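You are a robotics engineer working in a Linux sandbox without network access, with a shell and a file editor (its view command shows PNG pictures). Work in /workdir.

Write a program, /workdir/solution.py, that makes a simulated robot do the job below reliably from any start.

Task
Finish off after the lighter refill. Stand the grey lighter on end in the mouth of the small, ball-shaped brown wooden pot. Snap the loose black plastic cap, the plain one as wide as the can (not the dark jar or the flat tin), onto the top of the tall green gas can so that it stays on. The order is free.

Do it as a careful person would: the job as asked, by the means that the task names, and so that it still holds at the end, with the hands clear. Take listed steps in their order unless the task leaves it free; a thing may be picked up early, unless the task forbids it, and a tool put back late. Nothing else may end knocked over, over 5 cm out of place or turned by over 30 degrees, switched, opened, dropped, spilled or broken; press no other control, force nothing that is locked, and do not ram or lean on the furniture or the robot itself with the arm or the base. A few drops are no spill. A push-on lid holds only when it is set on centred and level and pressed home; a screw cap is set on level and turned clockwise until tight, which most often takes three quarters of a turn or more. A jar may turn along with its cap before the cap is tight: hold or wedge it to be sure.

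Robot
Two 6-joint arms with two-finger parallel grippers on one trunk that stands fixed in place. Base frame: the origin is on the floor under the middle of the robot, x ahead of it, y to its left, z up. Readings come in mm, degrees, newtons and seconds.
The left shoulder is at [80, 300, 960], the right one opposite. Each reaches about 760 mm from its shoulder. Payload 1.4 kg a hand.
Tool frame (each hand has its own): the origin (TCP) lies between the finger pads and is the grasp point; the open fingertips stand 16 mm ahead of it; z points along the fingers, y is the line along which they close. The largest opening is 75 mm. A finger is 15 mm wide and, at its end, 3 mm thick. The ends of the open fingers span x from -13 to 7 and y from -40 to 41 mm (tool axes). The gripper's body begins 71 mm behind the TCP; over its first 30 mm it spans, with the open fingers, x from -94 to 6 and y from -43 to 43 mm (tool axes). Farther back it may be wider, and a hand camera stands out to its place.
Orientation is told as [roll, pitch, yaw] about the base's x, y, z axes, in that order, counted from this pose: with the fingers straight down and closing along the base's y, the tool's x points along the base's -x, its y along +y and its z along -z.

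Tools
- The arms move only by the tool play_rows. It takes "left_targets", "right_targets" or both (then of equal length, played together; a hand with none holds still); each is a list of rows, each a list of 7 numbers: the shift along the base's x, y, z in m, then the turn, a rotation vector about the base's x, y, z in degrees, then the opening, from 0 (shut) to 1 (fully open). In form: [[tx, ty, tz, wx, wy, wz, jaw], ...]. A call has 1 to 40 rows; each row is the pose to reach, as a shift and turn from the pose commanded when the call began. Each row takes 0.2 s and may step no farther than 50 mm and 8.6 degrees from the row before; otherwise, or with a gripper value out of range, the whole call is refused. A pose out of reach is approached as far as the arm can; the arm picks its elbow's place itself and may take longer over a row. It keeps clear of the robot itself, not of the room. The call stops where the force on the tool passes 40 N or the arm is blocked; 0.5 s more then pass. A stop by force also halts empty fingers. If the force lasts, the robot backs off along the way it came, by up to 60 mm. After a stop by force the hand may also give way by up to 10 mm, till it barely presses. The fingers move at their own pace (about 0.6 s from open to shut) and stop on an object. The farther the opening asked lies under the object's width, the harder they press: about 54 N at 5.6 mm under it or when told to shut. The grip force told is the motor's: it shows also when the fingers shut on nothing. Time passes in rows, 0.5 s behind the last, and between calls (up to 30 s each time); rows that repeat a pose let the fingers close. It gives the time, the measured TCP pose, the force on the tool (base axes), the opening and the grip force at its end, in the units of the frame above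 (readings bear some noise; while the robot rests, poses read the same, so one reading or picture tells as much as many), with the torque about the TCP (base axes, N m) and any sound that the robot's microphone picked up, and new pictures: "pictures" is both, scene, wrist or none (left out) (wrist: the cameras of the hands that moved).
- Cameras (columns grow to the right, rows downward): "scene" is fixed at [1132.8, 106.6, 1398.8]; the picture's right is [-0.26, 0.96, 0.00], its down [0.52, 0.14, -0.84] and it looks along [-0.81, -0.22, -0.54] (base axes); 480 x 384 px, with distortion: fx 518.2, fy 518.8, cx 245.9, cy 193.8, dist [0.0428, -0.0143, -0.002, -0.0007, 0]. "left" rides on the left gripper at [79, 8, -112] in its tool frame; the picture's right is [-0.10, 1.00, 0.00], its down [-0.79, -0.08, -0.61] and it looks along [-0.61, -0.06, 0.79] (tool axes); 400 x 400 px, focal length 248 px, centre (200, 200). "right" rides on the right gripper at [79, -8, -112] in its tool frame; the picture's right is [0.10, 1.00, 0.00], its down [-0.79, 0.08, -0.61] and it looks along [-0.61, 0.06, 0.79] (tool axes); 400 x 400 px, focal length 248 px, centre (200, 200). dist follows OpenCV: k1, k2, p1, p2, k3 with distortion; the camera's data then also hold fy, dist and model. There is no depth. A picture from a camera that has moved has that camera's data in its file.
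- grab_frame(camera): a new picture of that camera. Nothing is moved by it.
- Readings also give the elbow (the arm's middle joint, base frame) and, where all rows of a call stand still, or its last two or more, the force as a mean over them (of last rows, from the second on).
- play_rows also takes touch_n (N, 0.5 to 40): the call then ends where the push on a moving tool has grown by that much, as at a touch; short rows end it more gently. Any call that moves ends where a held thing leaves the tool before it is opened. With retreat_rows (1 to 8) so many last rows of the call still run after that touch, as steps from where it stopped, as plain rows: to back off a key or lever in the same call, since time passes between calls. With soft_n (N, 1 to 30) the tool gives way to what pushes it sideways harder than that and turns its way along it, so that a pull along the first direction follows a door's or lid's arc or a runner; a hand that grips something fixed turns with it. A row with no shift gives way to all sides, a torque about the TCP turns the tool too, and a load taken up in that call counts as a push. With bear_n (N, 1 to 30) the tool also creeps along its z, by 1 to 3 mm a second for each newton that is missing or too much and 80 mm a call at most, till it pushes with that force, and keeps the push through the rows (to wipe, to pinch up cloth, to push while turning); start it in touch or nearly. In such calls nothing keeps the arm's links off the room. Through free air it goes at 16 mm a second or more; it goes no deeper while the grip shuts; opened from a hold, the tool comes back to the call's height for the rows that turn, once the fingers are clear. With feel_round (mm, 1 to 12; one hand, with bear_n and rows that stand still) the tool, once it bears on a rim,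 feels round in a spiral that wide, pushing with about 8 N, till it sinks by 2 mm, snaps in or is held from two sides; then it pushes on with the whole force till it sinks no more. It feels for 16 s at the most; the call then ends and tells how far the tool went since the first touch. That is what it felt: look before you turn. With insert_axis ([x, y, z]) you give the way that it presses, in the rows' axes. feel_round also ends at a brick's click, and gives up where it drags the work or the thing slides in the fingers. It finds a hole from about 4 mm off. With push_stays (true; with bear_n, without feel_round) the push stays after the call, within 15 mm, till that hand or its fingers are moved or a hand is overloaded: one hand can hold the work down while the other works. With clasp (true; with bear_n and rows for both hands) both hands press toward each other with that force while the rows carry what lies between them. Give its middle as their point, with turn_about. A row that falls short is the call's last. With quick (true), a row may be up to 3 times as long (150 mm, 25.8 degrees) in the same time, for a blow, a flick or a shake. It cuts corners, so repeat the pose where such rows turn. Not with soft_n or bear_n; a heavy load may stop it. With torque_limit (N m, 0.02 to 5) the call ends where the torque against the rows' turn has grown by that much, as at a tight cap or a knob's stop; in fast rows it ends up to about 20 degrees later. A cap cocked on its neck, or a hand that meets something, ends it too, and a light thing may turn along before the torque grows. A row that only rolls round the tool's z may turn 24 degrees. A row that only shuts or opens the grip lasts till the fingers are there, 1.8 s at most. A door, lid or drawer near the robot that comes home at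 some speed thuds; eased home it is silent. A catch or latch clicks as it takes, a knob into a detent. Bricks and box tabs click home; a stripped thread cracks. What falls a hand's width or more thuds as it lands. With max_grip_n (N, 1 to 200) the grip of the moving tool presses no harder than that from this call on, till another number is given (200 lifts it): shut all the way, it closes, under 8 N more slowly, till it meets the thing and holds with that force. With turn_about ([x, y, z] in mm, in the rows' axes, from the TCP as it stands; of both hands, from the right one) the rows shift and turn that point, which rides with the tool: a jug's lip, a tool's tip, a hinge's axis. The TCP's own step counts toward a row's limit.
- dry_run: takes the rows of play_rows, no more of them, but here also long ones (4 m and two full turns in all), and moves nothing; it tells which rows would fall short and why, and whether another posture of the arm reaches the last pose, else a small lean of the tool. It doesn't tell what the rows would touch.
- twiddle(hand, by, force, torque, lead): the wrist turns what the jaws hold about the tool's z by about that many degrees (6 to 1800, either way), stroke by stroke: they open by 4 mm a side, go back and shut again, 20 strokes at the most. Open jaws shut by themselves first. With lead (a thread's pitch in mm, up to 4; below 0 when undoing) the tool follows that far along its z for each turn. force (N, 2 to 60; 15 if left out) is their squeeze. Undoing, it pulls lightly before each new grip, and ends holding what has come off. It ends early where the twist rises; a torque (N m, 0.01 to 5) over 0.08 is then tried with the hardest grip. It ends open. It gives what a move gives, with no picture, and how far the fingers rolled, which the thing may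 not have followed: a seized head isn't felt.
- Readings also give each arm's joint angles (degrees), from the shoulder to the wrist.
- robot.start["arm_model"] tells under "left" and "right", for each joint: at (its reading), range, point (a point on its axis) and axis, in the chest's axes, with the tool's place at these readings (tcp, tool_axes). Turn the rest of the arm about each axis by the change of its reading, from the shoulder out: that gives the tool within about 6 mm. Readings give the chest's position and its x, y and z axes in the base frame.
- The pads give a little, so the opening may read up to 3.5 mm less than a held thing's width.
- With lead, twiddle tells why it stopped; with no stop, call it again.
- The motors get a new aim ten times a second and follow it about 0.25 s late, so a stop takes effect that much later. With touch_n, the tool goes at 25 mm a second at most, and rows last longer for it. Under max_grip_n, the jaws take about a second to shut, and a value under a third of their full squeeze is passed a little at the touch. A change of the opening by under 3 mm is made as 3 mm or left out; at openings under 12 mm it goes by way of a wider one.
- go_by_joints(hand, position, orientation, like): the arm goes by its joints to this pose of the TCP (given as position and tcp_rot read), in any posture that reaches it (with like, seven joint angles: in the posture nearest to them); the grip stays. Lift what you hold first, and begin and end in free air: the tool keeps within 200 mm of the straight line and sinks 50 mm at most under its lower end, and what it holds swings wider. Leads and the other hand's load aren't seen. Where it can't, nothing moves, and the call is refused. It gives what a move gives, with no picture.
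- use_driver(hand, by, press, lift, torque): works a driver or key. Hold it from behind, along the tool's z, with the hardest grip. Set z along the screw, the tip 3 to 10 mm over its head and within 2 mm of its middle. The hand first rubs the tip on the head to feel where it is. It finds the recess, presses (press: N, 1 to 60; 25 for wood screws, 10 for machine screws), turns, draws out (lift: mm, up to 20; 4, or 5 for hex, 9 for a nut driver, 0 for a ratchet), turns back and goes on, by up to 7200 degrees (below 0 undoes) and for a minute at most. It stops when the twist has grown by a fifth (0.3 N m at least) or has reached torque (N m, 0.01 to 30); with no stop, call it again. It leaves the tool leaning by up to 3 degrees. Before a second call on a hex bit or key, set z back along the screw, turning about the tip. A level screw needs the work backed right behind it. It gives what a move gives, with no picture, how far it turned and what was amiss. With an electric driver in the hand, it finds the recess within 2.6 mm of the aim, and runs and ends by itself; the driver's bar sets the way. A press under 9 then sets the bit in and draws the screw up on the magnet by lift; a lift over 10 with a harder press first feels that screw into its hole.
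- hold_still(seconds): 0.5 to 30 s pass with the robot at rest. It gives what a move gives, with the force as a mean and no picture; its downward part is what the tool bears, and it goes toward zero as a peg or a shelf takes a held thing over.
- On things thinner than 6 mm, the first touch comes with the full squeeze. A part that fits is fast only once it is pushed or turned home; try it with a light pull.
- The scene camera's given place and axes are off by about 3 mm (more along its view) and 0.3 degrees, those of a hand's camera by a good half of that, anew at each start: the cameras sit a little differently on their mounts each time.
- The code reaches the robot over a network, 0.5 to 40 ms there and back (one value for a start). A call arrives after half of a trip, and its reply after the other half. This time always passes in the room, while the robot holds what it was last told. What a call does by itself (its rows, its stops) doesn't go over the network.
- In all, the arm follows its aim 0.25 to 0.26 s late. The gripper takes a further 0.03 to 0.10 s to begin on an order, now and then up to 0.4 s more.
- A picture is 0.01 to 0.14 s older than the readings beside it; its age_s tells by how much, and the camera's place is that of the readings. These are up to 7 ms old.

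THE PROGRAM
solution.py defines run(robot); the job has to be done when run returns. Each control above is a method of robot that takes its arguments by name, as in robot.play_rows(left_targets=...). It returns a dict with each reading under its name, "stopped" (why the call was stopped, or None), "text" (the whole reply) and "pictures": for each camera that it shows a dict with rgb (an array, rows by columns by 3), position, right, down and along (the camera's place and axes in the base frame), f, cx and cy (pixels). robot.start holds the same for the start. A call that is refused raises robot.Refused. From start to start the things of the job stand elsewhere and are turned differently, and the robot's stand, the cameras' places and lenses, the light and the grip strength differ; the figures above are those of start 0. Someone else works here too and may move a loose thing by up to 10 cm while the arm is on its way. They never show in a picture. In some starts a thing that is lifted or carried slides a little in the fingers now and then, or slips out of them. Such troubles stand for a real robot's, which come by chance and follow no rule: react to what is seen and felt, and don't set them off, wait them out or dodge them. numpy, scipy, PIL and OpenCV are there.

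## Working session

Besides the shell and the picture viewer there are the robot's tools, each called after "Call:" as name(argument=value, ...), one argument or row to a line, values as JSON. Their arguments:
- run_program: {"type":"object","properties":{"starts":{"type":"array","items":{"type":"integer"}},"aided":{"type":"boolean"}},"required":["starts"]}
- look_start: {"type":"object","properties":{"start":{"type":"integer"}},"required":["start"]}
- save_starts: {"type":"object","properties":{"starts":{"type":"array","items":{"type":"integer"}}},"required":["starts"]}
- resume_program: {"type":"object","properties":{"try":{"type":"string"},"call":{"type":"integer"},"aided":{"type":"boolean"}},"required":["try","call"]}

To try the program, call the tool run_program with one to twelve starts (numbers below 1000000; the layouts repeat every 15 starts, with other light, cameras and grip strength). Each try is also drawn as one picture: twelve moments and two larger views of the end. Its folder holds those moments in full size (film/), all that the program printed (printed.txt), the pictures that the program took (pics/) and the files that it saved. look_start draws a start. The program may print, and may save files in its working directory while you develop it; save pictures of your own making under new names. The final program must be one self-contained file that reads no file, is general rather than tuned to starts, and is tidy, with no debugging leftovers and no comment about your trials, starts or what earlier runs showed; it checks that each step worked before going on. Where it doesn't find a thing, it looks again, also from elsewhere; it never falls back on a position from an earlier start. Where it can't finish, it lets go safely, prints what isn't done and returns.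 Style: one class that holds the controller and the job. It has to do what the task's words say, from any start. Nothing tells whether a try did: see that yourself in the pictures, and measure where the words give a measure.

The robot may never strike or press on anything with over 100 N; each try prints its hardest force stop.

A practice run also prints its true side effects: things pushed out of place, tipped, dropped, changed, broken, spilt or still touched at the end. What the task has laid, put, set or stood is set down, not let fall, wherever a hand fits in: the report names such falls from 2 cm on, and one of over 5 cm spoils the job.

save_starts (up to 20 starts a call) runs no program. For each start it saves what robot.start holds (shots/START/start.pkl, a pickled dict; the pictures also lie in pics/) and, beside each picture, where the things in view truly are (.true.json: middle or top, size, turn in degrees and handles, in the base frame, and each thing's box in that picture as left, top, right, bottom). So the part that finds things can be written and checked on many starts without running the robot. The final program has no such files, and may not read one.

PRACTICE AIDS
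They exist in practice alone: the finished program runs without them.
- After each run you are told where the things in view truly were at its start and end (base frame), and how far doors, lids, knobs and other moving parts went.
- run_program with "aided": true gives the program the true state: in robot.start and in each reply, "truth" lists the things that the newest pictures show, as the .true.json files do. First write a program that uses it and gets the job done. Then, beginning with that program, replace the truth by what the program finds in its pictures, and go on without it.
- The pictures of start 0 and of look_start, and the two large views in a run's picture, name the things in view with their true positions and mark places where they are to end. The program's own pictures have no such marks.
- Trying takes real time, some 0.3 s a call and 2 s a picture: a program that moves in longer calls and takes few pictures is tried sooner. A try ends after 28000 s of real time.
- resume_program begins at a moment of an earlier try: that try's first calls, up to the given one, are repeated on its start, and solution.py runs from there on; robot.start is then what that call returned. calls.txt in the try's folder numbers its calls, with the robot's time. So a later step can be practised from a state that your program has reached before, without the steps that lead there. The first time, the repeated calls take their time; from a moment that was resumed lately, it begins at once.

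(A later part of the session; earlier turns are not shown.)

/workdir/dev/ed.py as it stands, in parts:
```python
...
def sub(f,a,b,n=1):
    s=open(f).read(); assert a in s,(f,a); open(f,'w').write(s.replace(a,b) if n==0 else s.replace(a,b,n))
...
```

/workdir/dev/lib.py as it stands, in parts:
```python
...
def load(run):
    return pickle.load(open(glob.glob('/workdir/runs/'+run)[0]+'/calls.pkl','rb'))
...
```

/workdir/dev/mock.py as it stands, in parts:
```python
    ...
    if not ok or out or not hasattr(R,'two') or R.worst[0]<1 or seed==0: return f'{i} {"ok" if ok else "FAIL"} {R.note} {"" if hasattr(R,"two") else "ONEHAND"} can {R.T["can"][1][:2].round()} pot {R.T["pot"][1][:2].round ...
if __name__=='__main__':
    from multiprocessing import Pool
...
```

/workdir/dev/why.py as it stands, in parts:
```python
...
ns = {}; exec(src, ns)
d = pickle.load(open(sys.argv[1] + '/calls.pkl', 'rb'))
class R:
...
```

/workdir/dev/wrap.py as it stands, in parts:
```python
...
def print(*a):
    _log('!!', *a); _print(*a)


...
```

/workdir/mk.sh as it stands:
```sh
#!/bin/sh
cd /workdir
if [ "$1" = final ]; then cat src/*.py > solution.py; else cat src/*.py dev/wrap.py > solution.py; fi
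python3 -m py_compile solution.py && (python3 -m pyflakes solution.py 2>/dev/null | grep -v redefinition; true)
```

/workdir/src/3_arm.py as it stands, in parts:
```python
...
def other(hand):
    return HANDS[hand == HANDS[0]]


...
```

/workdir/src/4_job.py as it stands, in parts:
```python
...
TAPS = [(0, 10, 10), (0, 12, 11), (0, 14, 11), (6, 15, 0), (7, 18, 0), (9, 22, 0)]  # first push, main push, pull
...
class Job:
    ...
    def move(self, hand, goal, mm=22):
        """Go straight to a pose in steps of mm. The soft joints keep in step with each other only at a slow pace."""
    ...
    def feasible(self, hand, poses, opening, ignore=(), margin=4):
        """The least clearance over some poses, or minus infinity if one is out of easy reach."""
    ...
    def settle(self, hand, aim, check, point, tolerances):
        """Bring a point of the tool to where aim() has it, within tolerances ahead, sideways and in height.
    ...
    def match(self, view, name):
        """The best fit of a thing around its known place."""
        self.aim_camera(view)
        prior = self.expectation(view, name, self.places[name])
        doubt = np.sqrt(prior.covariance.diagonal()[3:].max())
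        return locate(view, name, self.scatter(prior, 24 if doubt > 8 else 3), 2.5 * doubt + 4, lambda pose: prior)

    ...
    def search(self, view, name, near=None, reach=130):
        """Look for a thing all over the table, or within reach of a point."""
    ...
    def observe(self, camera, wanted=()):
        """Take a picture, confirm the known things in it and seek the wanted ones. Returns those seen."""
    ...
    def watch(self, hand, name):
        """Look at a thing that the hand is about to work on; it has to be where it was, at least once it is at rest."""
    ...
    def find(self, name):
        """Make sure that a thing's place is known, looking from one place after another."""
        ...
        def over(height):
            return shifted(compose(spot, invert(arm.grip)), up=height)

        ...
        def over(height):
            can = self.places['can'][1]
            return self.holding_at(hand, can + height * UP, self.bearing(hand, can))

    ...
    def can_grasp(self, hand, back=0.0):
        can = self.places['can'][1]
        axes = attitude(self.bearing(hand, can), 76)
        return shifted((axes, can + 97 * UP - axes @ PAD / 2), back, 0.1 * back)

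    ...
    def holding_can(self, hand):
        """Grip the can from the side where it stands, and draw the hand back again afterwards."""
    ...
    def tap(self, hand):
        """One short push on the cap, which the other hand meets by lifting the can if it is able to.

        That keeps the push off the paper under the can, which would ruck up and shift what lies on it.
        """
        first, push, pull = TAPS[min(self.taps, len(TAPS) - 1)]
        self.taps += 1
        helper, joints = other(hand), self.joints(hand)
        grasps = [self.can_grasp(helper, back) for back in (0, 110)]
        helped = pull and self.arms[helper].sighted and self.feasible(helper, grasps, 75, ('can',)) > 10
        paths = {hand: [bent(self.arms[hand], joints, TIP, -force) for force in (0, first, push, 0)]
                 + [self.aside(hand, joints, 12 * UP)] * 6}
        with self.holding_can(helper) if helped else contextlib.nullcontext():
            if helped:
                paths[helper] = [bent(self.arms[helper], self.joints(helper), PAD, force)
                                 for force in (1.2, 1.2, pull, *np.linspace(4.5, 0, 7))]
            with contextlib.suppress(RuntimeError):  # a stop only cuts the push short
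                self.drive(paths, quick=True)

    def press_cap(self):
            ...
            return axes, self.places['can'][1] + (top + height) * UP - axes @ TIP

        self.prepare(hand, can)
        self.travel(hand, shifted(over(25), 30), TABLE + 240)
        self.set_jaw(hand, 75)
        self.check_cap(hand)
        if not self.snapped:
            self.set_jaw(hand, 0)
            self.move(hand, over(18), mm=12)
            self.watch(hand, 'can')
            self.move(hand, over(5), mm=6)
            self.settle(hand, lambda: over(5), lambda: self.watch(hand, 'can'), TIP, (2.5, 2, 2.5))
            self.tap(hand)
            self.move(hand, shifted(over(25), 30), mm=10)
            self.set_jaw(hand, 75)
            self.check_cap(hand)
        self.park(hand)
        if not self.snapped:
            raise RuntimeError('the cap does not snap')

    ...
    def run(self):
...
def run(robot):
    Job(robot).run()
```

```bash
cd /workdir; cat src/2_vision.py
```

```text
# Geometry

def turn(vector):
    return Rotation.from_rotvec(vector, degrees=True).as_matrix()


def turn_between(start, end):
    return Rotation.from_matrix(end @ start.T).as_rotvec(degrees=True)


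def attitude(yaw, pitch, lean=0.0):
    """Tool axes with the fingers raised by pitch from straight down towards the heading yaw."""
    return turn([0, 0, yaw]) @ turn([lean, 0, 0]) @ turn([0, -pitch, 0]) @ DOWNWARD


def heading(vector):
    return np.degrees(np.arctan2(vector[1], vector[0]))


def along(yaw):
    return turn([0, 0, yaw])[:, 0]


def compose(outer, inner):
    return outer[0] @ inner[0], outer[0] @ inner[1] + outer[1]


def invert(pose):
    return pose[0].T, -pose[0].T @ pose[1]


def nudge(pose, twist):
    return turn(twist[:3]) @ pose[0], pose[1] + twist[3:]


def twist_between(start, end):
    return np.r_[turn_between(start[0], end[0]), end[1] - start[1]]


def spread(*sigmas):
    return np.diag(np.square(sigmas, dtype=float))


# Shapes. Each has its origin in the middle of its foot and its z along its axis.

def rings(*profile, flat=1.0, boxy=2.0):
    angle = np.linspace(0, 2 * np.pi, 56, endpoint=False)
    c, s = np.cos(angle), np.sin(angle)
    k = (abs(c) ** boxy + abs(s) ** boxy) ** (-1 / boxy)
    return np.concatenate([np.c_[flat * r * k * c, r * k * s, np.full_like(c, z)] for r, z in profile])


def contour(points, contrast='any', seen='always', bleed=0.3):
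    """The hull of the points is an edge; a bright side bleeds over it by some tenths of a pixel."""
    return SimpleNamespace(points=points, contrast=contrast, seen=seen, bleed=bleed)


CONTRASTS = {'any': None, 'dark inside': np.array([0.58, 0.58, 0.58]), 'green outside': np.array([-1.2, 0.9, 0.3])}
OVAL = dict(flat=0.555, boxy=2.33)
CAN_RIM, CAN_TOP, CAP_SEAT, CAP_HEIGHT, CAP_RADIUS = 175.0, 204.0, 181.0, 36.2, 25.9
POT_FLOOR, POT_HEIGHT, POT_RADIUS = 3.5, 49.3, 27.6
LIGHTER_BODY, LIGHTER_LENGTH, LIGHTER_HALF = 69.1, 80.5, 6.9
CAP_PROFILE = [(CAP_RADIUS, 0), (CAP_RADIUS, 34.4), (24.0, CAP_HEIGHT)]
BALL = [(np.sqrt(POT_RADIUS ** 2 - (0.94 * (z - 26.4)) ** 2), z) for z in np.linspace(0, POT_HEIGHT, 13)]
SHAPES = {
    'can': [contour(rings((26.1, 0), (26.2, 177), (16.3, 191)), bleed=0.25),
            contour(rings((26.1, CAN_RIM)), 'green outside', 'near side', 0.0)],
    'cap': [contour(rings(*CAP_PROFILE), 'dark inside', bleed=0.45)],
    'pot': [contour(rings(*BALL), 'dark inside'),
            contour(rings((17.1, POT_HEIGHT)), 'dark inside', 'from above')],
    'lighter': [contour(rings((12.4, 0), (12.4, LIGHTER_BODY), **OVAL), bleed=0.1),
                contour(rings((12.4, 0), **OVAL), 'dark inside', 'from below', 0.1)],
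    'torch': [contour(rings((10.0, 0), (10.0, 115.0)), 'dark inside')],
}
CAPPED_CAN = [contour(rings((26.1, 0), *((r, CAP_SEAT + z) for r, z in CAP_PROFILE)), bleed=0.3), SHAPES['can'][1]]
TONES = {'can': 'green', 'cap': 'dark', 'pot': 'brown', 'lighter': 'grey', 'torch': 'dark'}
FINGERS_SHUT = np.array([[(203, 162), (185, 185), (140, 252), (130, 292), (203, 292)],
                         [(203, 162), (222, 190), (272, 265), (275, 292), (203, 292)]])
FINGERS_OPEN = np.array([[(136, 156), (110, 182), (35, 240), (0, 285), (128, 285)],
                         [(270, 168), (290, 193), (372, 265), (385, 285), (262, 314)]])
FINGERTIP = np.array([(6, 0, 16), (6, 2.65, 16), (-4, -0.1, 16), (6, 11.4, -30), (-44, -1.1, -27)])
MARGIN = 100


# Vision

def make_view(picture, hand=None, opening=0.0):
    """A picture made ready for measuring, with the pixels that the own gripper leaves free."""
    rgb = np.ascontiguousarray(picture['rgb'])
    focal = np.array([picture['f'], picture.get('fy', picture['f'])])
    centre = np.array([picture['cx'], picture['cy']]) - 0.5
    if 'dist' in picture:
        matrix = np.array([[focal[0], 0, centre[0]], [0, focal[1], centre[1]], [0, 0, 1]])
        rgb = cv2.undistort(rgb, matrix, np.array(picture['dist']))
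    hidden = np.zeros(rgb.shape[:2], np.uint8)
    if hand:
        for finger in FINGERS_SHUT + (FINGERS_OPEN - FINGERS_SHUT) * opening / 75:
            cv2.fillPoly(hidden, [finger.astype(np.int32)], 1)
        hidden[275:] = 1
        hidden = cv2.dilate(hidden[:, ::1 if hand == 'right' else -1].copy(), np.ones((15, 15), np.uint8))
    free = np.pad(1.0 - hidden[3:-3, 3:-3], 3).astype(np.float32)
    soft = cv2.GaussianBlur(rgb.astype(np.float32), (0, 0), 0.8) + 4
    light = soft.mean(2) / np.percentile(soft.mean(2), 90)
    red, blue = np.log(soft[..., 0] / soft[..., 1]), np.log(soft[..., 2] / soft[..., 1])
    tones = {'green': red < -0.05, 'dark': (light < 0.5) & ((red > -0.1) | (blue > -0.1)),
             'brown': (light < 0.55) & (red > 0.08),
             'grey': (light > 0.2) & (abs(red - 0.17) < 0.25) & (abs(blue + 0.27) < 0.35)}
    axes = Rotation.from_matrix(np.array([picture['right'], picture['down'], picture['along']]).T).as_matrix()
    image = cv2.GaussianBlur(np.sqrt(rgb.astype(np.float32) + 8), (0, 0), 0.6)
    return SimpleNamespace(
        shapes=dict(SHAPES), hand=hand, focal=focal, centre=centre, free=free, light=light, maps={},
        tones={name: tone.astype(np.float32) for name, tone in tones.items()},
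        image=image, white=2 * np.log(np.percentile(image[:190].mean(2), 90)),
        camera=(axes, np.array(picture['position'], float)))


def project(view, points):
    """Pixels and depths of points."""
    local = (points - view.camera[1]) @ view.camera[0]
    depth = np.maximum(local[..., 2:], 10)
    return local[..., :2] / depth * view.focal + view.centre, depth


def sample(image, pixels):
    grid = pixels.astype(np.float32).reshape(len(pixels), -1, 2)
    return cv2.remap(image, grid, None, cv2.INTER_LINEAR).reshape(pixels.shape[:-1] + image.shape[2:])


def outline(view, shape, pose, most=160):
    """Points along the shape's visible edges, with their outward normals in the picture."""
    axes, origin = pose
    eye = (view.camera[1] - origin) @ axes
    found = []
    for part in shape:
        slope = (eye[2] - part.points[0, 2]) / np.linalg.norm(eye)
        if part.seen == 'from above' and slope < 0.1 or part.seen == 'from below' and slope > -0.1:
            continue
        pixels, depth = project(view, part.points @ axes.T + origin)
        hull = cv2.convexHull(pixels.astype(np.float32), returnPoints=False)[:, 0]
        after = np.roll(hull, -1)
        side = pixels[after] - pixels[hull]
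        length = np.hypot(*side.T) + 1e-9
        ends = np.cumsum(length)
        marks = np.arange(0, ends[-1], max(2.5, ends[-1] / most))
        i = np.searchsorted(ends, marks)
        share = ((ends[i] - marks) / length[i])[:, None]
        first, second = share / depth[hull[i]], (1 - share) / depth[after[i]]
        points = (part.points[hull[i]] * first + part.points[after[i]] * second) / (first + second)
        normals = side[i, ::-1] * [1, -1] / length[i, None]
        keep = (points[:, :2] * (eye - points)[:, :2]).sum(1) > 0 if part.seen == 'near side' else slice(None)
        if len(points[keep]):
            found.append((part, points[keep] @ axes.T + origin, normals[keep]))
    return found


def find_edges(view, part, pixels, normals, reach):
    """Offset to the likeliest edge along each normal, and how clear that edge is."""
    steps = np.arange(-reach - 1, reach + 1.01, 0.5)
    across = np.array([-1, 0, 1])[:, None, None] * (normals[:, ::-1] * [1, -1])
    profile = sample(view.image, pixels[:, None] + steps[:, None] * normals[:, None] + across[:, :, None]).mean(0)
    change, steps = profile[:, 2:] - profile[:, :-2], steps[2:-2]
    contrast = CONTRASTS[part.contrast]
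    strength = np.linalg.norm(change, axis=2) if contrast is None else np.maximum(change @ contrast, 0)
    before, here, behind = strength[:, :-2], strength[:, 1:-1], strength[:, 2:]
    merit = (here > before) * (here >= behind) * here / (here + 1) * np.exp(-0.5 * (steps / reach) ** 2)
    rows, best = np.arange(len(merit)), merit.argmax(1)
    a, b, c = before[rows, best], here[rows, best], behind[rows, best]
    offset = steps[best] + 0.25 * np.clip((a - c) / np.minimum(a - 2 * b + c, -1e-6), -1, 1)
    return offset + part.bleed, b * b / (b * b + 0.25 ** 2) * (merit.max(1) > 0)


def fit_outline(view, shape, pose, prior, covariance):
    """Pull the shape from the pose onto the picture's edges, held by a Gaussian prior on its twist."""
    stiffness = np.linalg.inv(covariance)
    for reach in (5, 4, 3, 2.5, 2, 1.5, 1.5):
        slopes, offsets, clarity, free = [], [], [], []
        for part, points, normals in outline(view, shape, pose):
            pixels, depth = project(view, points)
            lateral = normals * view.focal / depth
            inward = -(normals * (pixels - view.centre)).sum(1) / depth[:, 0]
            push = np.c_[lateral, inward] @ view.camera[0].T
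            slopes.append(np.c_[np.radians(np.cross(points - pose[1], push)), push])
            offset, clear = find_edges(view, part, pixels, normals, reach)
            free.append(sample(view.free, pixels) > 0.99)
            offsets.append(offset)
            clarity.append(clear * free[-1])
        slopes, offsets, clarity, free = map(np.concatenate, (slopes, offsets, clarity, free))
        pull, step = stiffness @ twist_between(pose, prior), np.zeros(6)
        for _ in range(4):
            weight = clarity / (1 + (2.5 * (offsets - slopes @ step) / reach) ** 2) ** 2
            information = slopes.T @ (slopes * weight[:, None]) + stiffness
            step = np.linalg.solve(information, slopes.T @ (weight * offsets) + pull)
        pose = nudge(pose, step)
    twist = twist_between(prior, pose)
    match = (clarity * (abs(offsets - slopes @ step) < 0.9)).sum() / max(free.sum(), 30)
    return SimpleNamespace(pose=pose, twist=twist, covariance=np.linalg.inv(information), match=match,
                           shown=free.mean(), surprise=np.sqrt(twist @ stiffness @ twist))


def response_maps(view, kind):
    """Padded maps of a tone, or of how well each pixel suits an edge in each of 16 directions."""
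    if kind not in view.maps:
        if kind in view.tones:
            maps = view.tones[kind][None]
        else:
            smooth = cv2.GaussianBlur(view.image, (0, 0), 1.0)
            slope = np.stack([cv2.Sobel(smooth, cv2.CV_32F, *order) / 8 for order in ((1, 0), (0, 1))], 2)
            if CONTRASTS[kind] is None:
                strongest = np.square(slope).sum(2, keepdims=True).argmax(3)[..., None]
                slope = np.take_along_axis(slope, strongest, 3)[..., 0] * 1.7
            else:
                slope = slope @ CONTRASTS[kind]
            slope = slope / np.sqrt(np.square(slope).sum(2, keepdims=True) + 0.2 ** 2)
            angle = np.arange(16) * np.pi / 8
            maps = np.tensordot(np.c_[np.cos(angle), np.sin(angle)], slope, (1, 2)).astype(np.float32)
            maps = abs(maps) if CONTRASTS[kind] is None else np.maximum(maps, 0)
            maps = np.square(np.square(maps))
        maps = maps * view.free + 0.3 * (1 - view.free)
        view.maps[kind] = np.pad(maps, ((0, 0), (MARGIN,) * 2, (MARGIN,) * 2), constant_values=0.3)
    return view.maps[kind]


def slide(view, name, pose, window):
    """The best score of the shape slid about the picture by up to window pixels, and its pose there."""
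    parts = outline(view, view.shapes[name], pose, most=36)
    steps = np.arange(-window, window + 1, 2)
    width = view.free.shape[1] + 2 * MARGIN
    shifts = (steps[:, None] * width + steps).ravel()

    def total(kind, layers, pixels):
        maps = response_maps(view, kind)
        column, row = np.clip(pixels.round() + MARGIN, window, np.array(maps.shape[:0:-1]) - window - 1).astype(int).T
        return maps.ravel()[((layers * maps.shape[1] + row) * width + column)[:, None] + shifts].sum(0)

    score = count = 0
    for part, points, normals in parts:
        pixels = project(view, points)[0]
        weight = np.hypot(*np.diff(pixels, axis=0).T).sum() / len(pixels) + 1e-6
        layers = np.round(np.arctan2(normals[:, 1], normals[:, 0]) * 8 / np.pi).astype(int) % 16
        score, count = score + weight * total(part.contrast, layers, pixels), count + weight * len(pixels)
    border = parts[0][1][::2]
    inside = project(view, 0.55 * border + 0.45 * border.mean(0))[0]
    score = score / count * (0.4 + 0.6 * total(TONES[name], 0, inside) / len(inside))
    row, column = divmod(score.argmax(), len(steps))
    depth = project(view, border.mean(0))[1]
    shift = view.camera[0][:, :2] @ (np.array([steps[column], steps[row]]) / view.focal * depth)
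    return score.max(), (pose[0], pose[1] + shift)


def shade(view, image, pose, points):
    """Values of an image at those points of a thing that are in sight."""
    pixels = project(view, points @ pose[0].T + pose[1])[0]
    return sample(image, pixels)[sample(view.free, pixels) > 0.99]


def looks_right(view, name, pose):
    """From 0 to 1, how well the inside of a fitted outline suits the thing."""
    border = (outline(view, view.shapes[name], pose)[0][1] - pose[1]) @ pose[0]
    middle = border.mean(0)
    inside = np.concatenate([middle + k * (border - middle) for k in (0.25, 0.5, 0.75)])
    tone = shade(view, view.tones[TONES[name]], pose, inside)
    return min(tone.mean() / {'can': 0.2, 'cap': 0.55}.get(name, 0.8), 1) if len(tone) >= 10 else 0.0


def end_light(view, pose, height, wall, unseen):
    """The brightness in the middle of a thing's upper end as a share of that on its wall's near side."""
    eye = (view.camera[1] - on_axis(pose, height)) @ pose[0]
    end = shade(view, view.light, pose, rings(*((radius, height) for radius in (4, 8, 11))))
    side = shade(view, view.light, pose, wall[wall[:, :2] @ eye[:2] > 14 * np.hypot(*eye[:2])])
    seen = eye[2] > 0.37 * np.linalg.norm(eye) and len(end) > 50 and len(side) > 5
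    return np.median(end) / np.median(side) if seen else unseen


def mouth_light(view, pose):
    return end_light(view, pose, POT_HEIGHT, rings((25, 36), (23, 41)), 0.0)


def pot_likeness(view, pose):
    """From 0 to 1, how much the mouth looks like an empty hole."""
    return np.interp(mouth_light(view, pose), (0.6, 0.9), (1, 0))


def cap_likeness(view, pose):
    """From 0 to 1, how much the upper end looks closed."""
    return np.interp(end_light(view, pose, CAP_HEIGHT, rings((25, 14), (25, 22)), 1.0), (0.6, 0.9), (0, 1))


def shoulder_hidden(view, pose):
    """Whether something colourless covers the can's brass shoulder."""
    eye, shoulder = (view.camera[1] - pose[1]) @ pose[0], rings((21, 185), (19, 188), (17, 190))
    colour = shade(view, view.image, pose, shoulder[shoulder[:, :2] @ eye[:2] > 0])
    return len(colour) >= 20 and np.median(colour[:, 0] / colour[:, 2]) < 1.21


def end_for_end(pose):
    """The lighter's pose with its body in the same place and its head at the other end."""
    return pose[0] * [1, -1, -1], on_axis(pose, LIGHTER_BODY)


def lighter_likeness(view, pose):
    """From 0 to 1, how well a face shows a plain grey body with a label, a distinct foot and a head
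    with a black lever beside a bright shield."""
    zs, ys = np.arange(-9, 80, 2.0), np.linspace(-10, 10, 11)
    top = np.sign((view.camera[1] - pose[1]) @ pose[0][:, 0])
    face = np.stack([np.full((len(zs), len(ys)), 4 * top), *np.meshgrid(ys, zs)], 2)
    pixels = project(view, face @ pose[0].T + pose[1])[0]
    if sample(view.free, pixels).min() < 0.99:
        return 0.0
    colour = 2 * np.log(sample(view.image, pixels))
    head, colour = colour[zs > 68].mean(2), colour[:, 1:-1]
    plain = colour[(abs(zs - 12) < 6) | (abs(zs - 59) < 7)]
    body = plain.mean(0)
    red, green, blue = body.mean(0)
    warmth = np.clip(green - blue, 0.1, 0.42)
    foot = np.linalg.norm(colour[zs < 4] - colour[abs(zs - 7) < 3].mean(0), axis=2)
    label = (colour[abs(zs - 35) < 15] - body)[:, 2:-2].mean(2)
    cues = [((plain - body).std(), (0.055, 0.13), (1, 0.3)),
            (np.ptp(body.mean(1)), (0.4, 0.7), (1, 0.5)),
            (np.hypot(red - green - 0.72 * warmth, green - blue - warmth), (0.08, 0.2), (1, 0.3)),
            (body.mean() - view.white, (-1.1, -0.7, -0.03, 0.15), (0.4, 1, 1, 0.5)),
            (np.sqrt(np.square(label).mean()), (0.03, 0.08), (0.55, 1)),
            (np.median(foot.max(0)), (0.15, 0.5), (0.3, 1)),
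            (np.ptp(head), (0.3, 0.9), (0.4, 1)),
            (head.max() - body.mean(), (0, 0.3, 0.6), (0.55, 0.93, 1)),
            (abs(head - head[:, ::-1])[1:-1].mean(), (0.1, 0.5), (0.88, 1))]
    return np.prod([np.interp(*cue) for cue in cues])


def locate(view, name, guesses, window, expect, judge=None):
    """The best fit of a thing from the most promising guessed poses; expect gives a guess its prior."""
    def rated(pose):
        prior = expect(pose)
        fit = fit_outline(view, view.shapes[name], pose, prior.pose, prior.covariance)
        fit.prior = prior
        fit.merit = fit.match * looks_right(view, name, fit.pose) * np.interp(fit.shown, (0.15, 0.4), (0, 1))
        fit.merit *= np.interp(fit.surprise, (3.5, 7), (1, 0.4)) * (judge(view, fit.pose) if judge else 1)
        return fit

    ranked = []
    for pose in guesses:
        pixels, depth = project(view, SHAPES[name][0].points[::14] @ pose[0].T + pose[1])
        beyond = np.maximum(-pixels, pixels - view.free.shape[::-1]).max(1)
        if depth.min() > 15 and beyond.min() < 0:
            pixel_window = int(np.clip(window * view.focal[0] / depth.mean(), 4, MARGIN // 2))
            ranked.append(slide(view, name, pose, pixel_window // 2 * 2))
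    ranked.sort(key=lambda entry: -entry[0])
    fits, tried = [], []
    for _, pose in ranked:
        if len(fits) >= max(12, len(guesses) // 30):
            break
        if sum(np.linalg.norm(pose[1] - place) < 25 for place in tried) < 4:
            tried.append(pose[1])
            fits.append(rated(pose))
    if judge is lighter_likeness:
        for fit in sorted(fits, key=lambda fit: -fit.match - 2 * fit.merit)[:8]:
            for pose in (fit.pose, end_for_end(fit.pose)):
                fits += [rated((pose[0], on_axis(pose, z))) for z in (-8, 0, 8)]
    return max(fits, key=lambda fit: fit.merit, default=SimpleNamespace(merit=0.0, shown=0.0))


def blank_out(view, name, pose):
    """Keep the pixels of a thing out of all further fits in a view."""
    pixels = project(view, view.shapes[name][0].points @ pose[0].T + pose[1])[0]
    cover = cv2.fillConvexPoly(np.zeros_like(view.free), cv2.convexHull(pixels.astype(np.int32)), 1)
    view.free, view.maps = view.free * (1 - cv2.dilate(cover, np.ones((7, 7)))), {}


def measure_mount(picture, camera, opening):
    """Where the open fingertips appear in the tool frame, seen by a camera at its told place in it."""
    view = make_view(picture)
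    view.camera, view.free[192:] = camera, 0
    shape = [contour((FINGERTIP + [0, opening / 2, 0]) * [1, side, 1], 'dark inside') for side in (-1, 1)]
    prior, covariance = (np.eye(3), np.zeros(3)), spread(0.15, 0.15, 0.15, 1.8, 1.8, 1.8)
    starts = [(np.eye(3), camera[0] @ [x, y, 0]) for x in (-2.5, 0, 2.5) for y in (-2.5, 0, 2.5)]
    return max((fit_outline(view, shape, pose, prior, covariance) for pose in starts), key=lambda fit: fit.match)


def bare_table(view, xs, ys):
    """For each point of a grid on the table, its distance from the border of the widest plain patch."""
    pixels = project(view, np.stack([*np.meshgrid(xs, ys, indexing='ij'), np.full((len(xs), len(ys)), TABLE)], 2))[0]
    smooth = cv2.GaussianBlur(view.image, (0, 0), 1.5)
    slope = np.hypot(*(cv2.Sobel(smooth, cv2.CV_32F, *order) / 8 for order in ((1, 0), (0, 1)))).max(2)
    plain = np.pad((sample(slope, pixels) < 0.07) & (sample(view.free, pixels) > 0.99), 1)
    count, labels = cv2.connectedComponents(plain.astype(np.uint8), connectivity=4)
    weight = np.bincount(labels.ravel(), np.pad(sample(view.light, pixels), 1).ravel() ** 3 * plain.ravel(), count)
    patch = (plain & (labels == weight.argmax())).astype(np.uint8)
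    return cv2.distanceTransform(patch, cv2.DIST_L2, 5)[1:-1, 1:-1] * (xs[1] - xs[0])
```

```bash
cd /workdir; cat dev/sh.py | head -30; python3 dev/sh.py runs/059_start982438 1 2 1 ; grep -h "scene\] search torch" runs/0[3-5]*/log.txt | awk '{print $(NF-2),$(NF-1),$NF, $7}' | sort | uniq | awk '{gsub(/[\[,]/,"",$1); if ($1<640) print}'; grep -l "scene\] search torch NO" runs/0[3-5]*/log.txt
```

```text
"""sh.py rundir cols scale [first last | list] : overlay sheet -> v/a.png"""
import sys,pickle,glob,cv2,numpy as np
d=glob.glob('/workdir/runs/'+sys.argv[1])[0]; cols=int(sys.argv[2]); sc=float(sys.argv[3])
S=pickle.load(open(d+'/shots.pkl','rb'))
a=sys.argv[4:]
if a and '-' in a[0]:
    lo,hi=map(int,a[0].split('-')); S=[s for s in S if lo<=s[0]<=hi]
elif a: S=[s for s in S if s[0] in map(int,a)]
ims=[]
for n,cam,rgb,ov in S:
    if rgb is None: continue
    im=np.zeros((400,480 if any(s[1]=='scene' for s in S) else 400,3),np.uint8); im[:rgb.shape[0],:rgb.shape[1]]=rgb[:,:,::-1]
    if not any(s[1]=='scene' for s in S): im=im[:290]
    im=cv2.resize(im,None,fx=sc,fy=sc,interpolation=cv2.INTER_CUBIC)
    for name,ok,merit,parts in ov:
        col=(0,255,0) if ok else (0,0,255)
        for p in parts:
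            for x,y in ((p[::2]+.5)*sc-.5):
                if abs(x)<5000 and abs(y)<5000: cv2.circle(im,(int(round(x)),int(round(y))),0,col,1)
        if parts and (ok or merit>.2):
            x,y=np.clip(parts[0].mean(0)*sc,10,im.shape[1]-60); cv2.putText(im,f'{name[:3]}{merit:.2f}',(int(x),int(y)),0,.38,col)
    cv2.putText(im,f'{n} {cam}',(3,13),0,.45,(0,255,255)); ims.append(im)
while len(ims)%cols: ims.append(ims[0]*0)
cv2.imwrite('/workdir/v/a.png',np.vstack([np.hstack(ims[i:i+cols]) for i in range(0,len(ims),cols)]))
-0.6 -2.1, 4.0] 0.49
-25.1 0.6, 3.1] 0.44
-3.5 0.4, 7.6] 0.50
-6.8 0.0, 3.2] 0.46
3.3 1.9, 7.6] 0.52
450.0 173.4, 818.4] 0.85
runs/034_start654150/log.txt
runs/034_start834814/log.txt
runs/036_start509370/log.txt
runs/036_start882178/log.txt
runs/040_start10/log.txt
runs/043_start882178/log.txt
runs/046_start882178/log.txt
runs/052_start882178/log.txt
runs/053_start882178/log.txt
runs/054_start882178/log.txtTraceback (most recent call last):
  File "/workdir/dev/sh.py", line 3, in <module>
    d=glob.glob('/workdir/runs/'+sys.argv[1])[0]; cols=int(sys.argv[2]); sc=float(sys.argv[3])
      ~~~~~~~~~~~~~~~~~~~~~~~~~~~~~~~~~~~~~~~^^^
IndexError: list index out of range
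```

```bash
cd /workdir; python3 dev/sh.py 059_start982438 1 2 1
```

```text
(no output)
```

View /workdir/v/a.png

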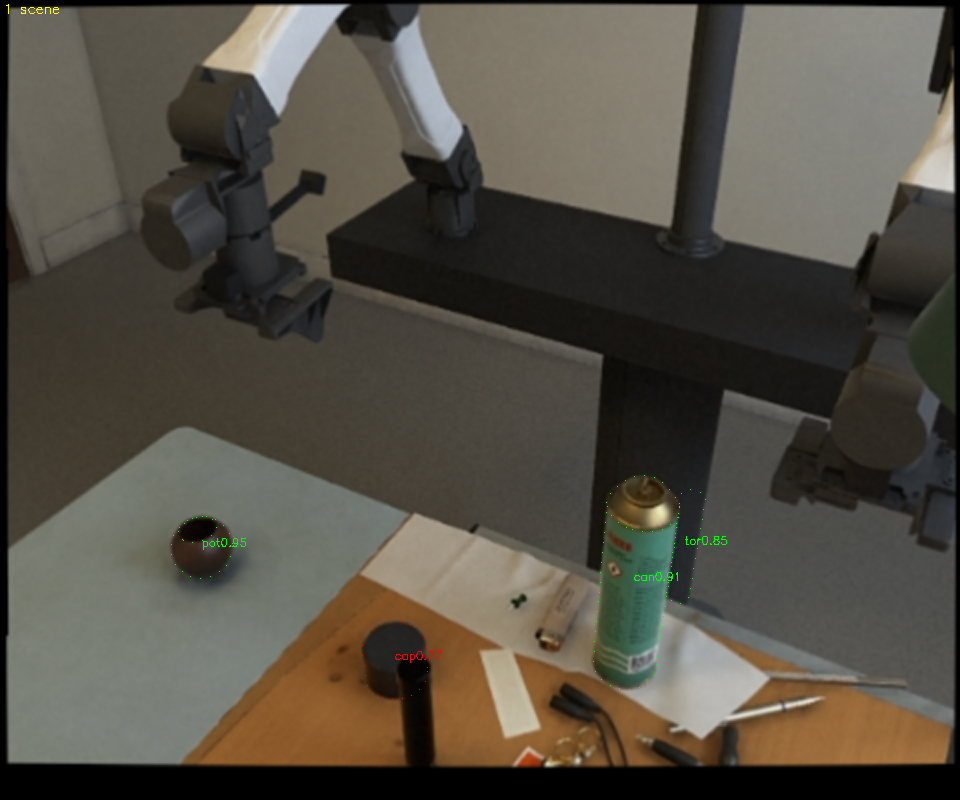

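```bash
cd /workdir; cat dev/ed.py; cat > dev/tor.py <<'E'
import sys, pickle, glob, numpy as np
src = ''.join(open(f'/workdir/src/{n}.py').read() for n in ('1_head','2_vision','3_arm','4_job'))
ns = {}; exec(src, ns)
def one(run):
    d = pickle.load(open(run + '/calls.pkl', 'rb'))
    class R:
        Refused = type('Refused', (Exception,), {})
        start = d['start']; i = 0
        def __getattr__(s, name):
            def call(**k):
                n, kk, o = d['calls'][s.i]; s.i += 1
                assert n == name, (n, name, s.i)
                return o
            return call
    j = ns['Job'](R())
    try:
        j.observe('scene', ['can', 'pot', 'cap', 'torch'])
        rel = lambda: (j.places['torch'][1] - j.places['can'][1])[:2].round() if 'torch' in j.places else None
        a = rel()
        j.find('lighter')
        b = rel()
        msg = f'{run[5:]} scene {a} then {b}'
        if 'torch' in j.places:
            f = j.match(j.view, 'torch'); msg += f' match {f.merit:.2f} sh {f.shown:.2f}'
        old = dict(j.places)
        ok = j.search(j.view, 'torch')
        return msg + f' | search {ok} {rel() if ok else ""}'
    except Exception as e:
        return f'{run} {e!r}'
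if __name__ == '__main__':
    from multiprocessing import Pool
    runs = [r for p in sys.argv[1:] for r in sorted(glob.glob('runs/' + p)) if glob.glob(r + '/calls.pkl')]
    print('\n'.join(Pool(2).map(one, runs, 1)))
E
time OMP_NUM_THREADS=1 python3 dev/tor.py '059_*' '042_*' '036_*'
```

```text
V='/workdir/src/2_vision.py'; J='/workdir/src/4_job.py'; A='/workdir/src/3_arm.py'; W='/workdir/dev/wrap.py'; H='/workdir/src/1_head.py'
def sub(f,a,b,n=1):
    s=open(f).read(); assert a in s,(f,a); open(f,'w').write(s.replace(a,b) if n==0 else s.replace(a,b,n))
def method(name,new,f=J,indent='    '):
    """replace a def by new text"""
    import re
    s=open(f).read(); m=re.search(r'^%sdef %s\(.*?(?=^\n(%s(def |#|@)|\n|\S)|\Z)'%(indent,name,indent),s,re.S|re.M); assert m,name
    open(f,'w').write(s[:m.start()]+new.lstrip('\n')+s[m.end()+(0 if new.strip() else 1):])
059_start755590 scene [167. -98.] then [ 168. -100.] match 0.00 sh 0.10 | search False 
059_start770795 scene [ 164. -114.] then [ 161. -115.] match 0.00 sh 0.19 | search False 
059_start783469 scene [ 167. -112.] then [ 167. -108.] match 0.41 sh 0.32 | search False 
059_start805107 scene [166. -96.] then [169. -97.] match 0.12 sh 0.22 | search False 
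059_start862920 scene [ 165. -114.] then [ 164. -117.] match 0.01 sh 0.30 | search False 
059_start909872 scene [168. -98.] then [163. -96.] match 0.31 sh 0.29 | search False 
059_start979214 scene [169. -96.] then [168. -94.] match 0.30 sh 0.28 | search False 
059_start982438 scene [-96.  12.] then [-98.  11.] match 0.37 sh 1.00 | search False 
036_start130651 scene [168. -96.] then [165. -99.] match 0.32 sh 1.00 | search False 
036_start268846 scene [164. -98.] then [ 162. -101.] match 0.25 sh 1.00 | search False 
036_start31422 scene [167. -96.] then [166. -96.] match 0.83 sh 0.42 | search True [166. -96.]
036_start351737 scene [169. -96.] then [166. -95.] match 0.42 sh 0.32 | search False 
036_start376953 scene [167. -97.] then [168. -97.] match 0.18 sh 0.95 | search False 
036_start489254 scene [166. -96.] then [166. -98.] match 0.35 sh 0.49 | search False 
036_start509370 scene None then None | search False 
036_start882178 scene None then None | search False 
real	0m29.484s
user	0m55.391s
sys	0m1.164s
```

```bash
cd /workdir; cat > dev/tor2.py <<'E'
import sys, pickle, glob, numpy as np
src = ''.join(open(f'/workdir/src/{n}.py').read() for n in ('1_head','2_vision','3_arm','4_job'))
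ns = {}; exec(src, ns)
def one(f):
    d = pickle.load(open(f, 'rb')); st = d['start'] if 'calls' in d else d
    class R:
        Refused = KeyError; start = st
        def grab_frame(s, camera): return st
    j = ns['Job'](R())
    j.observe('scene', ['can', 'pot', 'cap', 'torch'])
    if 'torch' not in j.places or 'can' not in j.places: return f'{f} none'
    p = j.places['torch']; v = j.view
    inside = ns['shade'](v, v.light, p, ns['rings'](*((3, z) for z in range(10, 110, 10))))
    side = [np.median(ns['shade'](v, v.light, p, np.array([(0, y, z) for z in range(10, 110, 5)], float))).round(2) for y in (-16, 16)]
    return f'{(p[1] - j.places["can"][1])[:2].round()} inside {np.median(inside):.2f} side {side[0]:.2f} {side[1]:.2f} {f}'
if __name__ == '__main__':
    from multiprocessing import Pool
    fs = sorted(glob.glob('shots/*/start.pkl')) + sorted(glob.glob('runs/059_*/calls.pkl'))
    out = Pool(2).map(one, fs, 1)
    print(sum('none' in o for o in out), 'none of', len(out), [int(o.split('/')[1]) % 15 for o in out if 'none' in o and 'shots' in o])
    good = [o for o in out if 'none' not in o]
    ins = np.array([float(o.split('inside')[1].split()[0]) for o in good]); print(np.percentile(ins, [0, 25, 50, 75, 90, 98, 100]))
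    for o in good:
        xy = np.array(o[1:o.index(']')].replace('.', ' ').split(), float)
        if np.hypot(*(xy - [166, -100])) > 25: print(o)
E
time OMP_NUM_THREADS=1 python3 dev/tor2.py
```

```text
7 none of 83 [0, 10, 11, 10, 0, 11, 4]
[0.05  0.06  0.07  0.09  0.11  0.145 0.33 ]
[188. -77.] inside 0.08 side 0.62 0.73 shots/496/start.pkl
[-78.  17.] inside 0.33 side 0.84 0.61 runs/059_start982438/calls.pkl
real	0m33.708s
user	1m3.072s
sys	0m2.169s
```

```bash
cd /workdir; python3 - <<'E'
import sys; sys.path.insert(0,'dev')
from ed import *
sub(V,"'lighter': 'grey', 'torch': 'dark'}","'lighter': 'grey', 'torch': 'black'}")
sub(V,"""             'brown': (light < 0.55) & (red > 0.08),""","""             'black': light < 0.24, 'brown': (light < 0.55) & (red > 0.08),""")
E
OMP_NUM_THREADS=1 python3 dev/tor2.py; OMP_NUM_THREADS=1 python3 dev/tor.py '059_*' '036_*'
```

```text
7 none of 83 [0, 10, 11, 10, 0, 11, 4]
[0.05   0.06   0.07   0.0825 0.105  0.12   0.17  ]
[188. -77.] inside 0.08 side 0.62 0.73 shots/496/start.pkl
[200. -74.] inside 0.08 side 0.66 0.70 runs/059_start982438/calls.pkl
059_start755590 scene [167. -98.] then [ 168. -100.] match 0.00 sh 0.10 | search False 
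059_start770795 scene [ 164. -114.] then [ 161. -115.] match 0.00 sh 0.19 | search False 
059_start783469 scene [ 167. -112.] then [ 167. -108.] match 0.41 sh 0.32 | search False 
059_start805107 scene [166. -96.] then [169. -97.] match 0.12 sh 0.22 | search False 
059_start862920 scene [ 165. -114.] then [ 164. -117.] match 0.01 sh 0.30 | search False 
059_start909872 scene [168. -98.] then [163. -96.] match 0.31 sh 0.29 | search False 
059_start979214 scene [169. -96.] then [168. -94.] match 0.30 sh 0.28 | search False 
059_start982438 scene [198. -75.] then [196. -77.] match 0.00 sh 0.00 | search False 
036_start130651 scene [168. -96.] then [165. -99.] match 0.00 sh 0.12 | search False 
036_start268846 scene [164. -98.] then [ 162. -101.] match 0.00 sh 0.12 | search False 
036_start31422 scene [167. -96.] then [166. -96.] match 0.83 sh 0.42 | search True [166. -96.]
036_start351737 scene [169. -96.] then [166. -95.] match 0.48 sh 0.33 | search False 
036_start376953 scene [167. -97.] then [168. -97.] match 0.00 sh 0.17 | search False 
036_start489254 scene [166. -96.] then [166. -98.] match 0.09 sh 0.54 | search False 
036_start509370 scene None then None | search False 
036_start882178 scene None then None | search False 
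```

```bash
cd /workdir; cat dev/q.py | head -40; cd dev; python3 q.py ../runs/059_* 2>&1 | cut -c1-220 | head -60
```

```text
from lib import *
for run in sys.argv[1:]:
    L=load(run); C=L['calls']; arms={h:make_arm(L['start'],h) for h in HANDS}; prev=None; print(run)
    for i,(n,k,o) in enumerate(C):
        if k.get('quick'):
            d={h:twist_between(rpose(prev,h),rpose(o,h)).round() for h in HANDS}
            pk={h:np.array(k[h+'_targets'])[np.linalg.norm(np.array(k[h+'_targets'])[:,:3],axis=1).argmax()][:6]*[1e3,1e3,1e3,1,1,1] for h in HANDS if h+'_targets' in k}
            print(' ',i+1,'L',d['left'][3:].astype(int).tolist(),'R',d['right'].astype(int).tolist(),'peak',[v.round().astype(int).tolist() for v in pk.values()],'pitch',round(prev['left_tcp_rot'][1]),(o['stopped'] or '')[11:30])
        if n!='grab_frame': prev=o
../runs/059_start755590
  104 L [1, -1, 10] R [0, 0, 0, -2, 0, 0] peak [[-19, 7, -47, 3, 10, 0], [15, 17, 150, 18, -16, 0]] pitch -21 
  128 L [0, -1, 8] R [0, 0, 0, 1, 0, 0] peak [[-21, 8, -52, 4, 11, 0], [15, 17, 163, 19, -17, 0]] pitch -21 
../runs/059_start770795
  95 L [1, -1, 11] R [0, 0, 0, 0, 1, 0] peak [[-27, 8, -56, 4, 12, 0], [23, 22, 140, 15, -17, 0]] pitch -29 
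../runs/059_start783469
  107 L [0, -3, 11] R [1, 0, 0, -1, 1, 0] peak [[-24, 8, -52, 5, 10, -1], [21, 18, 138, 16, -16, 0]] pitch -26 
../runs/059_start805107
  99 L [2, 0, 11] R [0, 0, 0, -1, 1, 0] peak [[-21, 9, -52, 4, 11, 0], [19, 19, 139, 15, -16, 0]] pitch -25 
../runs/059_start862920
  96 L [-1, 0, 12] R [0, 0, 0, -2, 2, 0] peak [[-29, 13, -64, 5, 13, 0], [14, 12, 148, 16, -17, 0]] pitch -32 
../runs/059_start909872
  108 L [0, 0, 8] R [0, 0, 0, -1, 2, 0] peak [[-21, 12, -54, 5, 10, 0], [26, 20, 132, 14, -17, -1]] pitch -25 
  132 L [-1, -1, -6] R [-1, 0, 0, 1, 0, 1] peak [[-27, 12, -59, 7, 11, -1], [27, 20, 142, 15, -18, -1]] pitch -25 row 4 (right hand):
../runs/059_start979214
  105 L [1, -1, 13] R [0, 0, 0, 0, 0, 0] peak [[-23, 13, -57, 6, 11, 0], [24, 20, 130, 14, -17, 0]] pitch -28 
../runs/059_start982438
  90 L [0, 0, 13] R [0, 0, 0, 0, 0, 0] peak [[-27, 9, -58, 4, 12, 0]] pitch -28 
```

```bash
cd /workdir; python3 - <<'E'
import sys; sys.path.insert(0,'dev')
from ed import *
sub(J,"""        first, push, pull = TAPS[min(self.taps, len(TAPS) - 1)]
        self.taps += 1
        helper, joints = other(hand), self.joints(hand)
        grasps = [self.can_grasp(helper, back) for back in (0, 110)]
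        helped = pull and self.arms[helper].sighted and self.feasible(helper, grasps, 75, ('can',)) > 10
""","""        helper, joints = other(hand), self.joints(hand)
        grasps = [self.can_grasp(helper, back) for back in (0, 110)]
        able = self.arms[helper].sighted and self.feasible(helper, grasps, 75, ('can',)) > 10
        taps = [(first, push, pull) for first, push, pull in TAPS if able or not pull]
        first, push, pull = taps[min(self.taps, len(taps) - 1)]
        self.taps += 1
""")
sub(J,"""        with self.holding_can(helper) if helped else contextlib.nullcontext():
            if helped:
""","""        with self.holding_can(helper) if pull else contextlib.nullcontext():
            if pull:
""")
sub(J,"""            self.move(hand, over(18), mm=12)
            self.watch(hand, 'can')
            self.move(hand, over(5), mm=6)
            self.settle(hand, lambda: over(5), lambda""","""            self.move(hand, over(20), mm=12)
            self.watch(hand, 'can')
            self.move(hand, over(10), mm=6)
            self.settle(hand, lambda: over(10), lambda""")
E
./mk.sh; cd dev; OMP_NUM_THREADS=1 python3 mock.py 15 1; echo mock done; python3 - <<'E'
import random
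random.seed(60)
print([random.randrange(1000,66000)*15+l for l in (1,3,6,7,8,9,11,13)])
E
```

```text
mock done
[317581, 293613, 583161, 166522, 276113, 240759, 809201, 490318]
```

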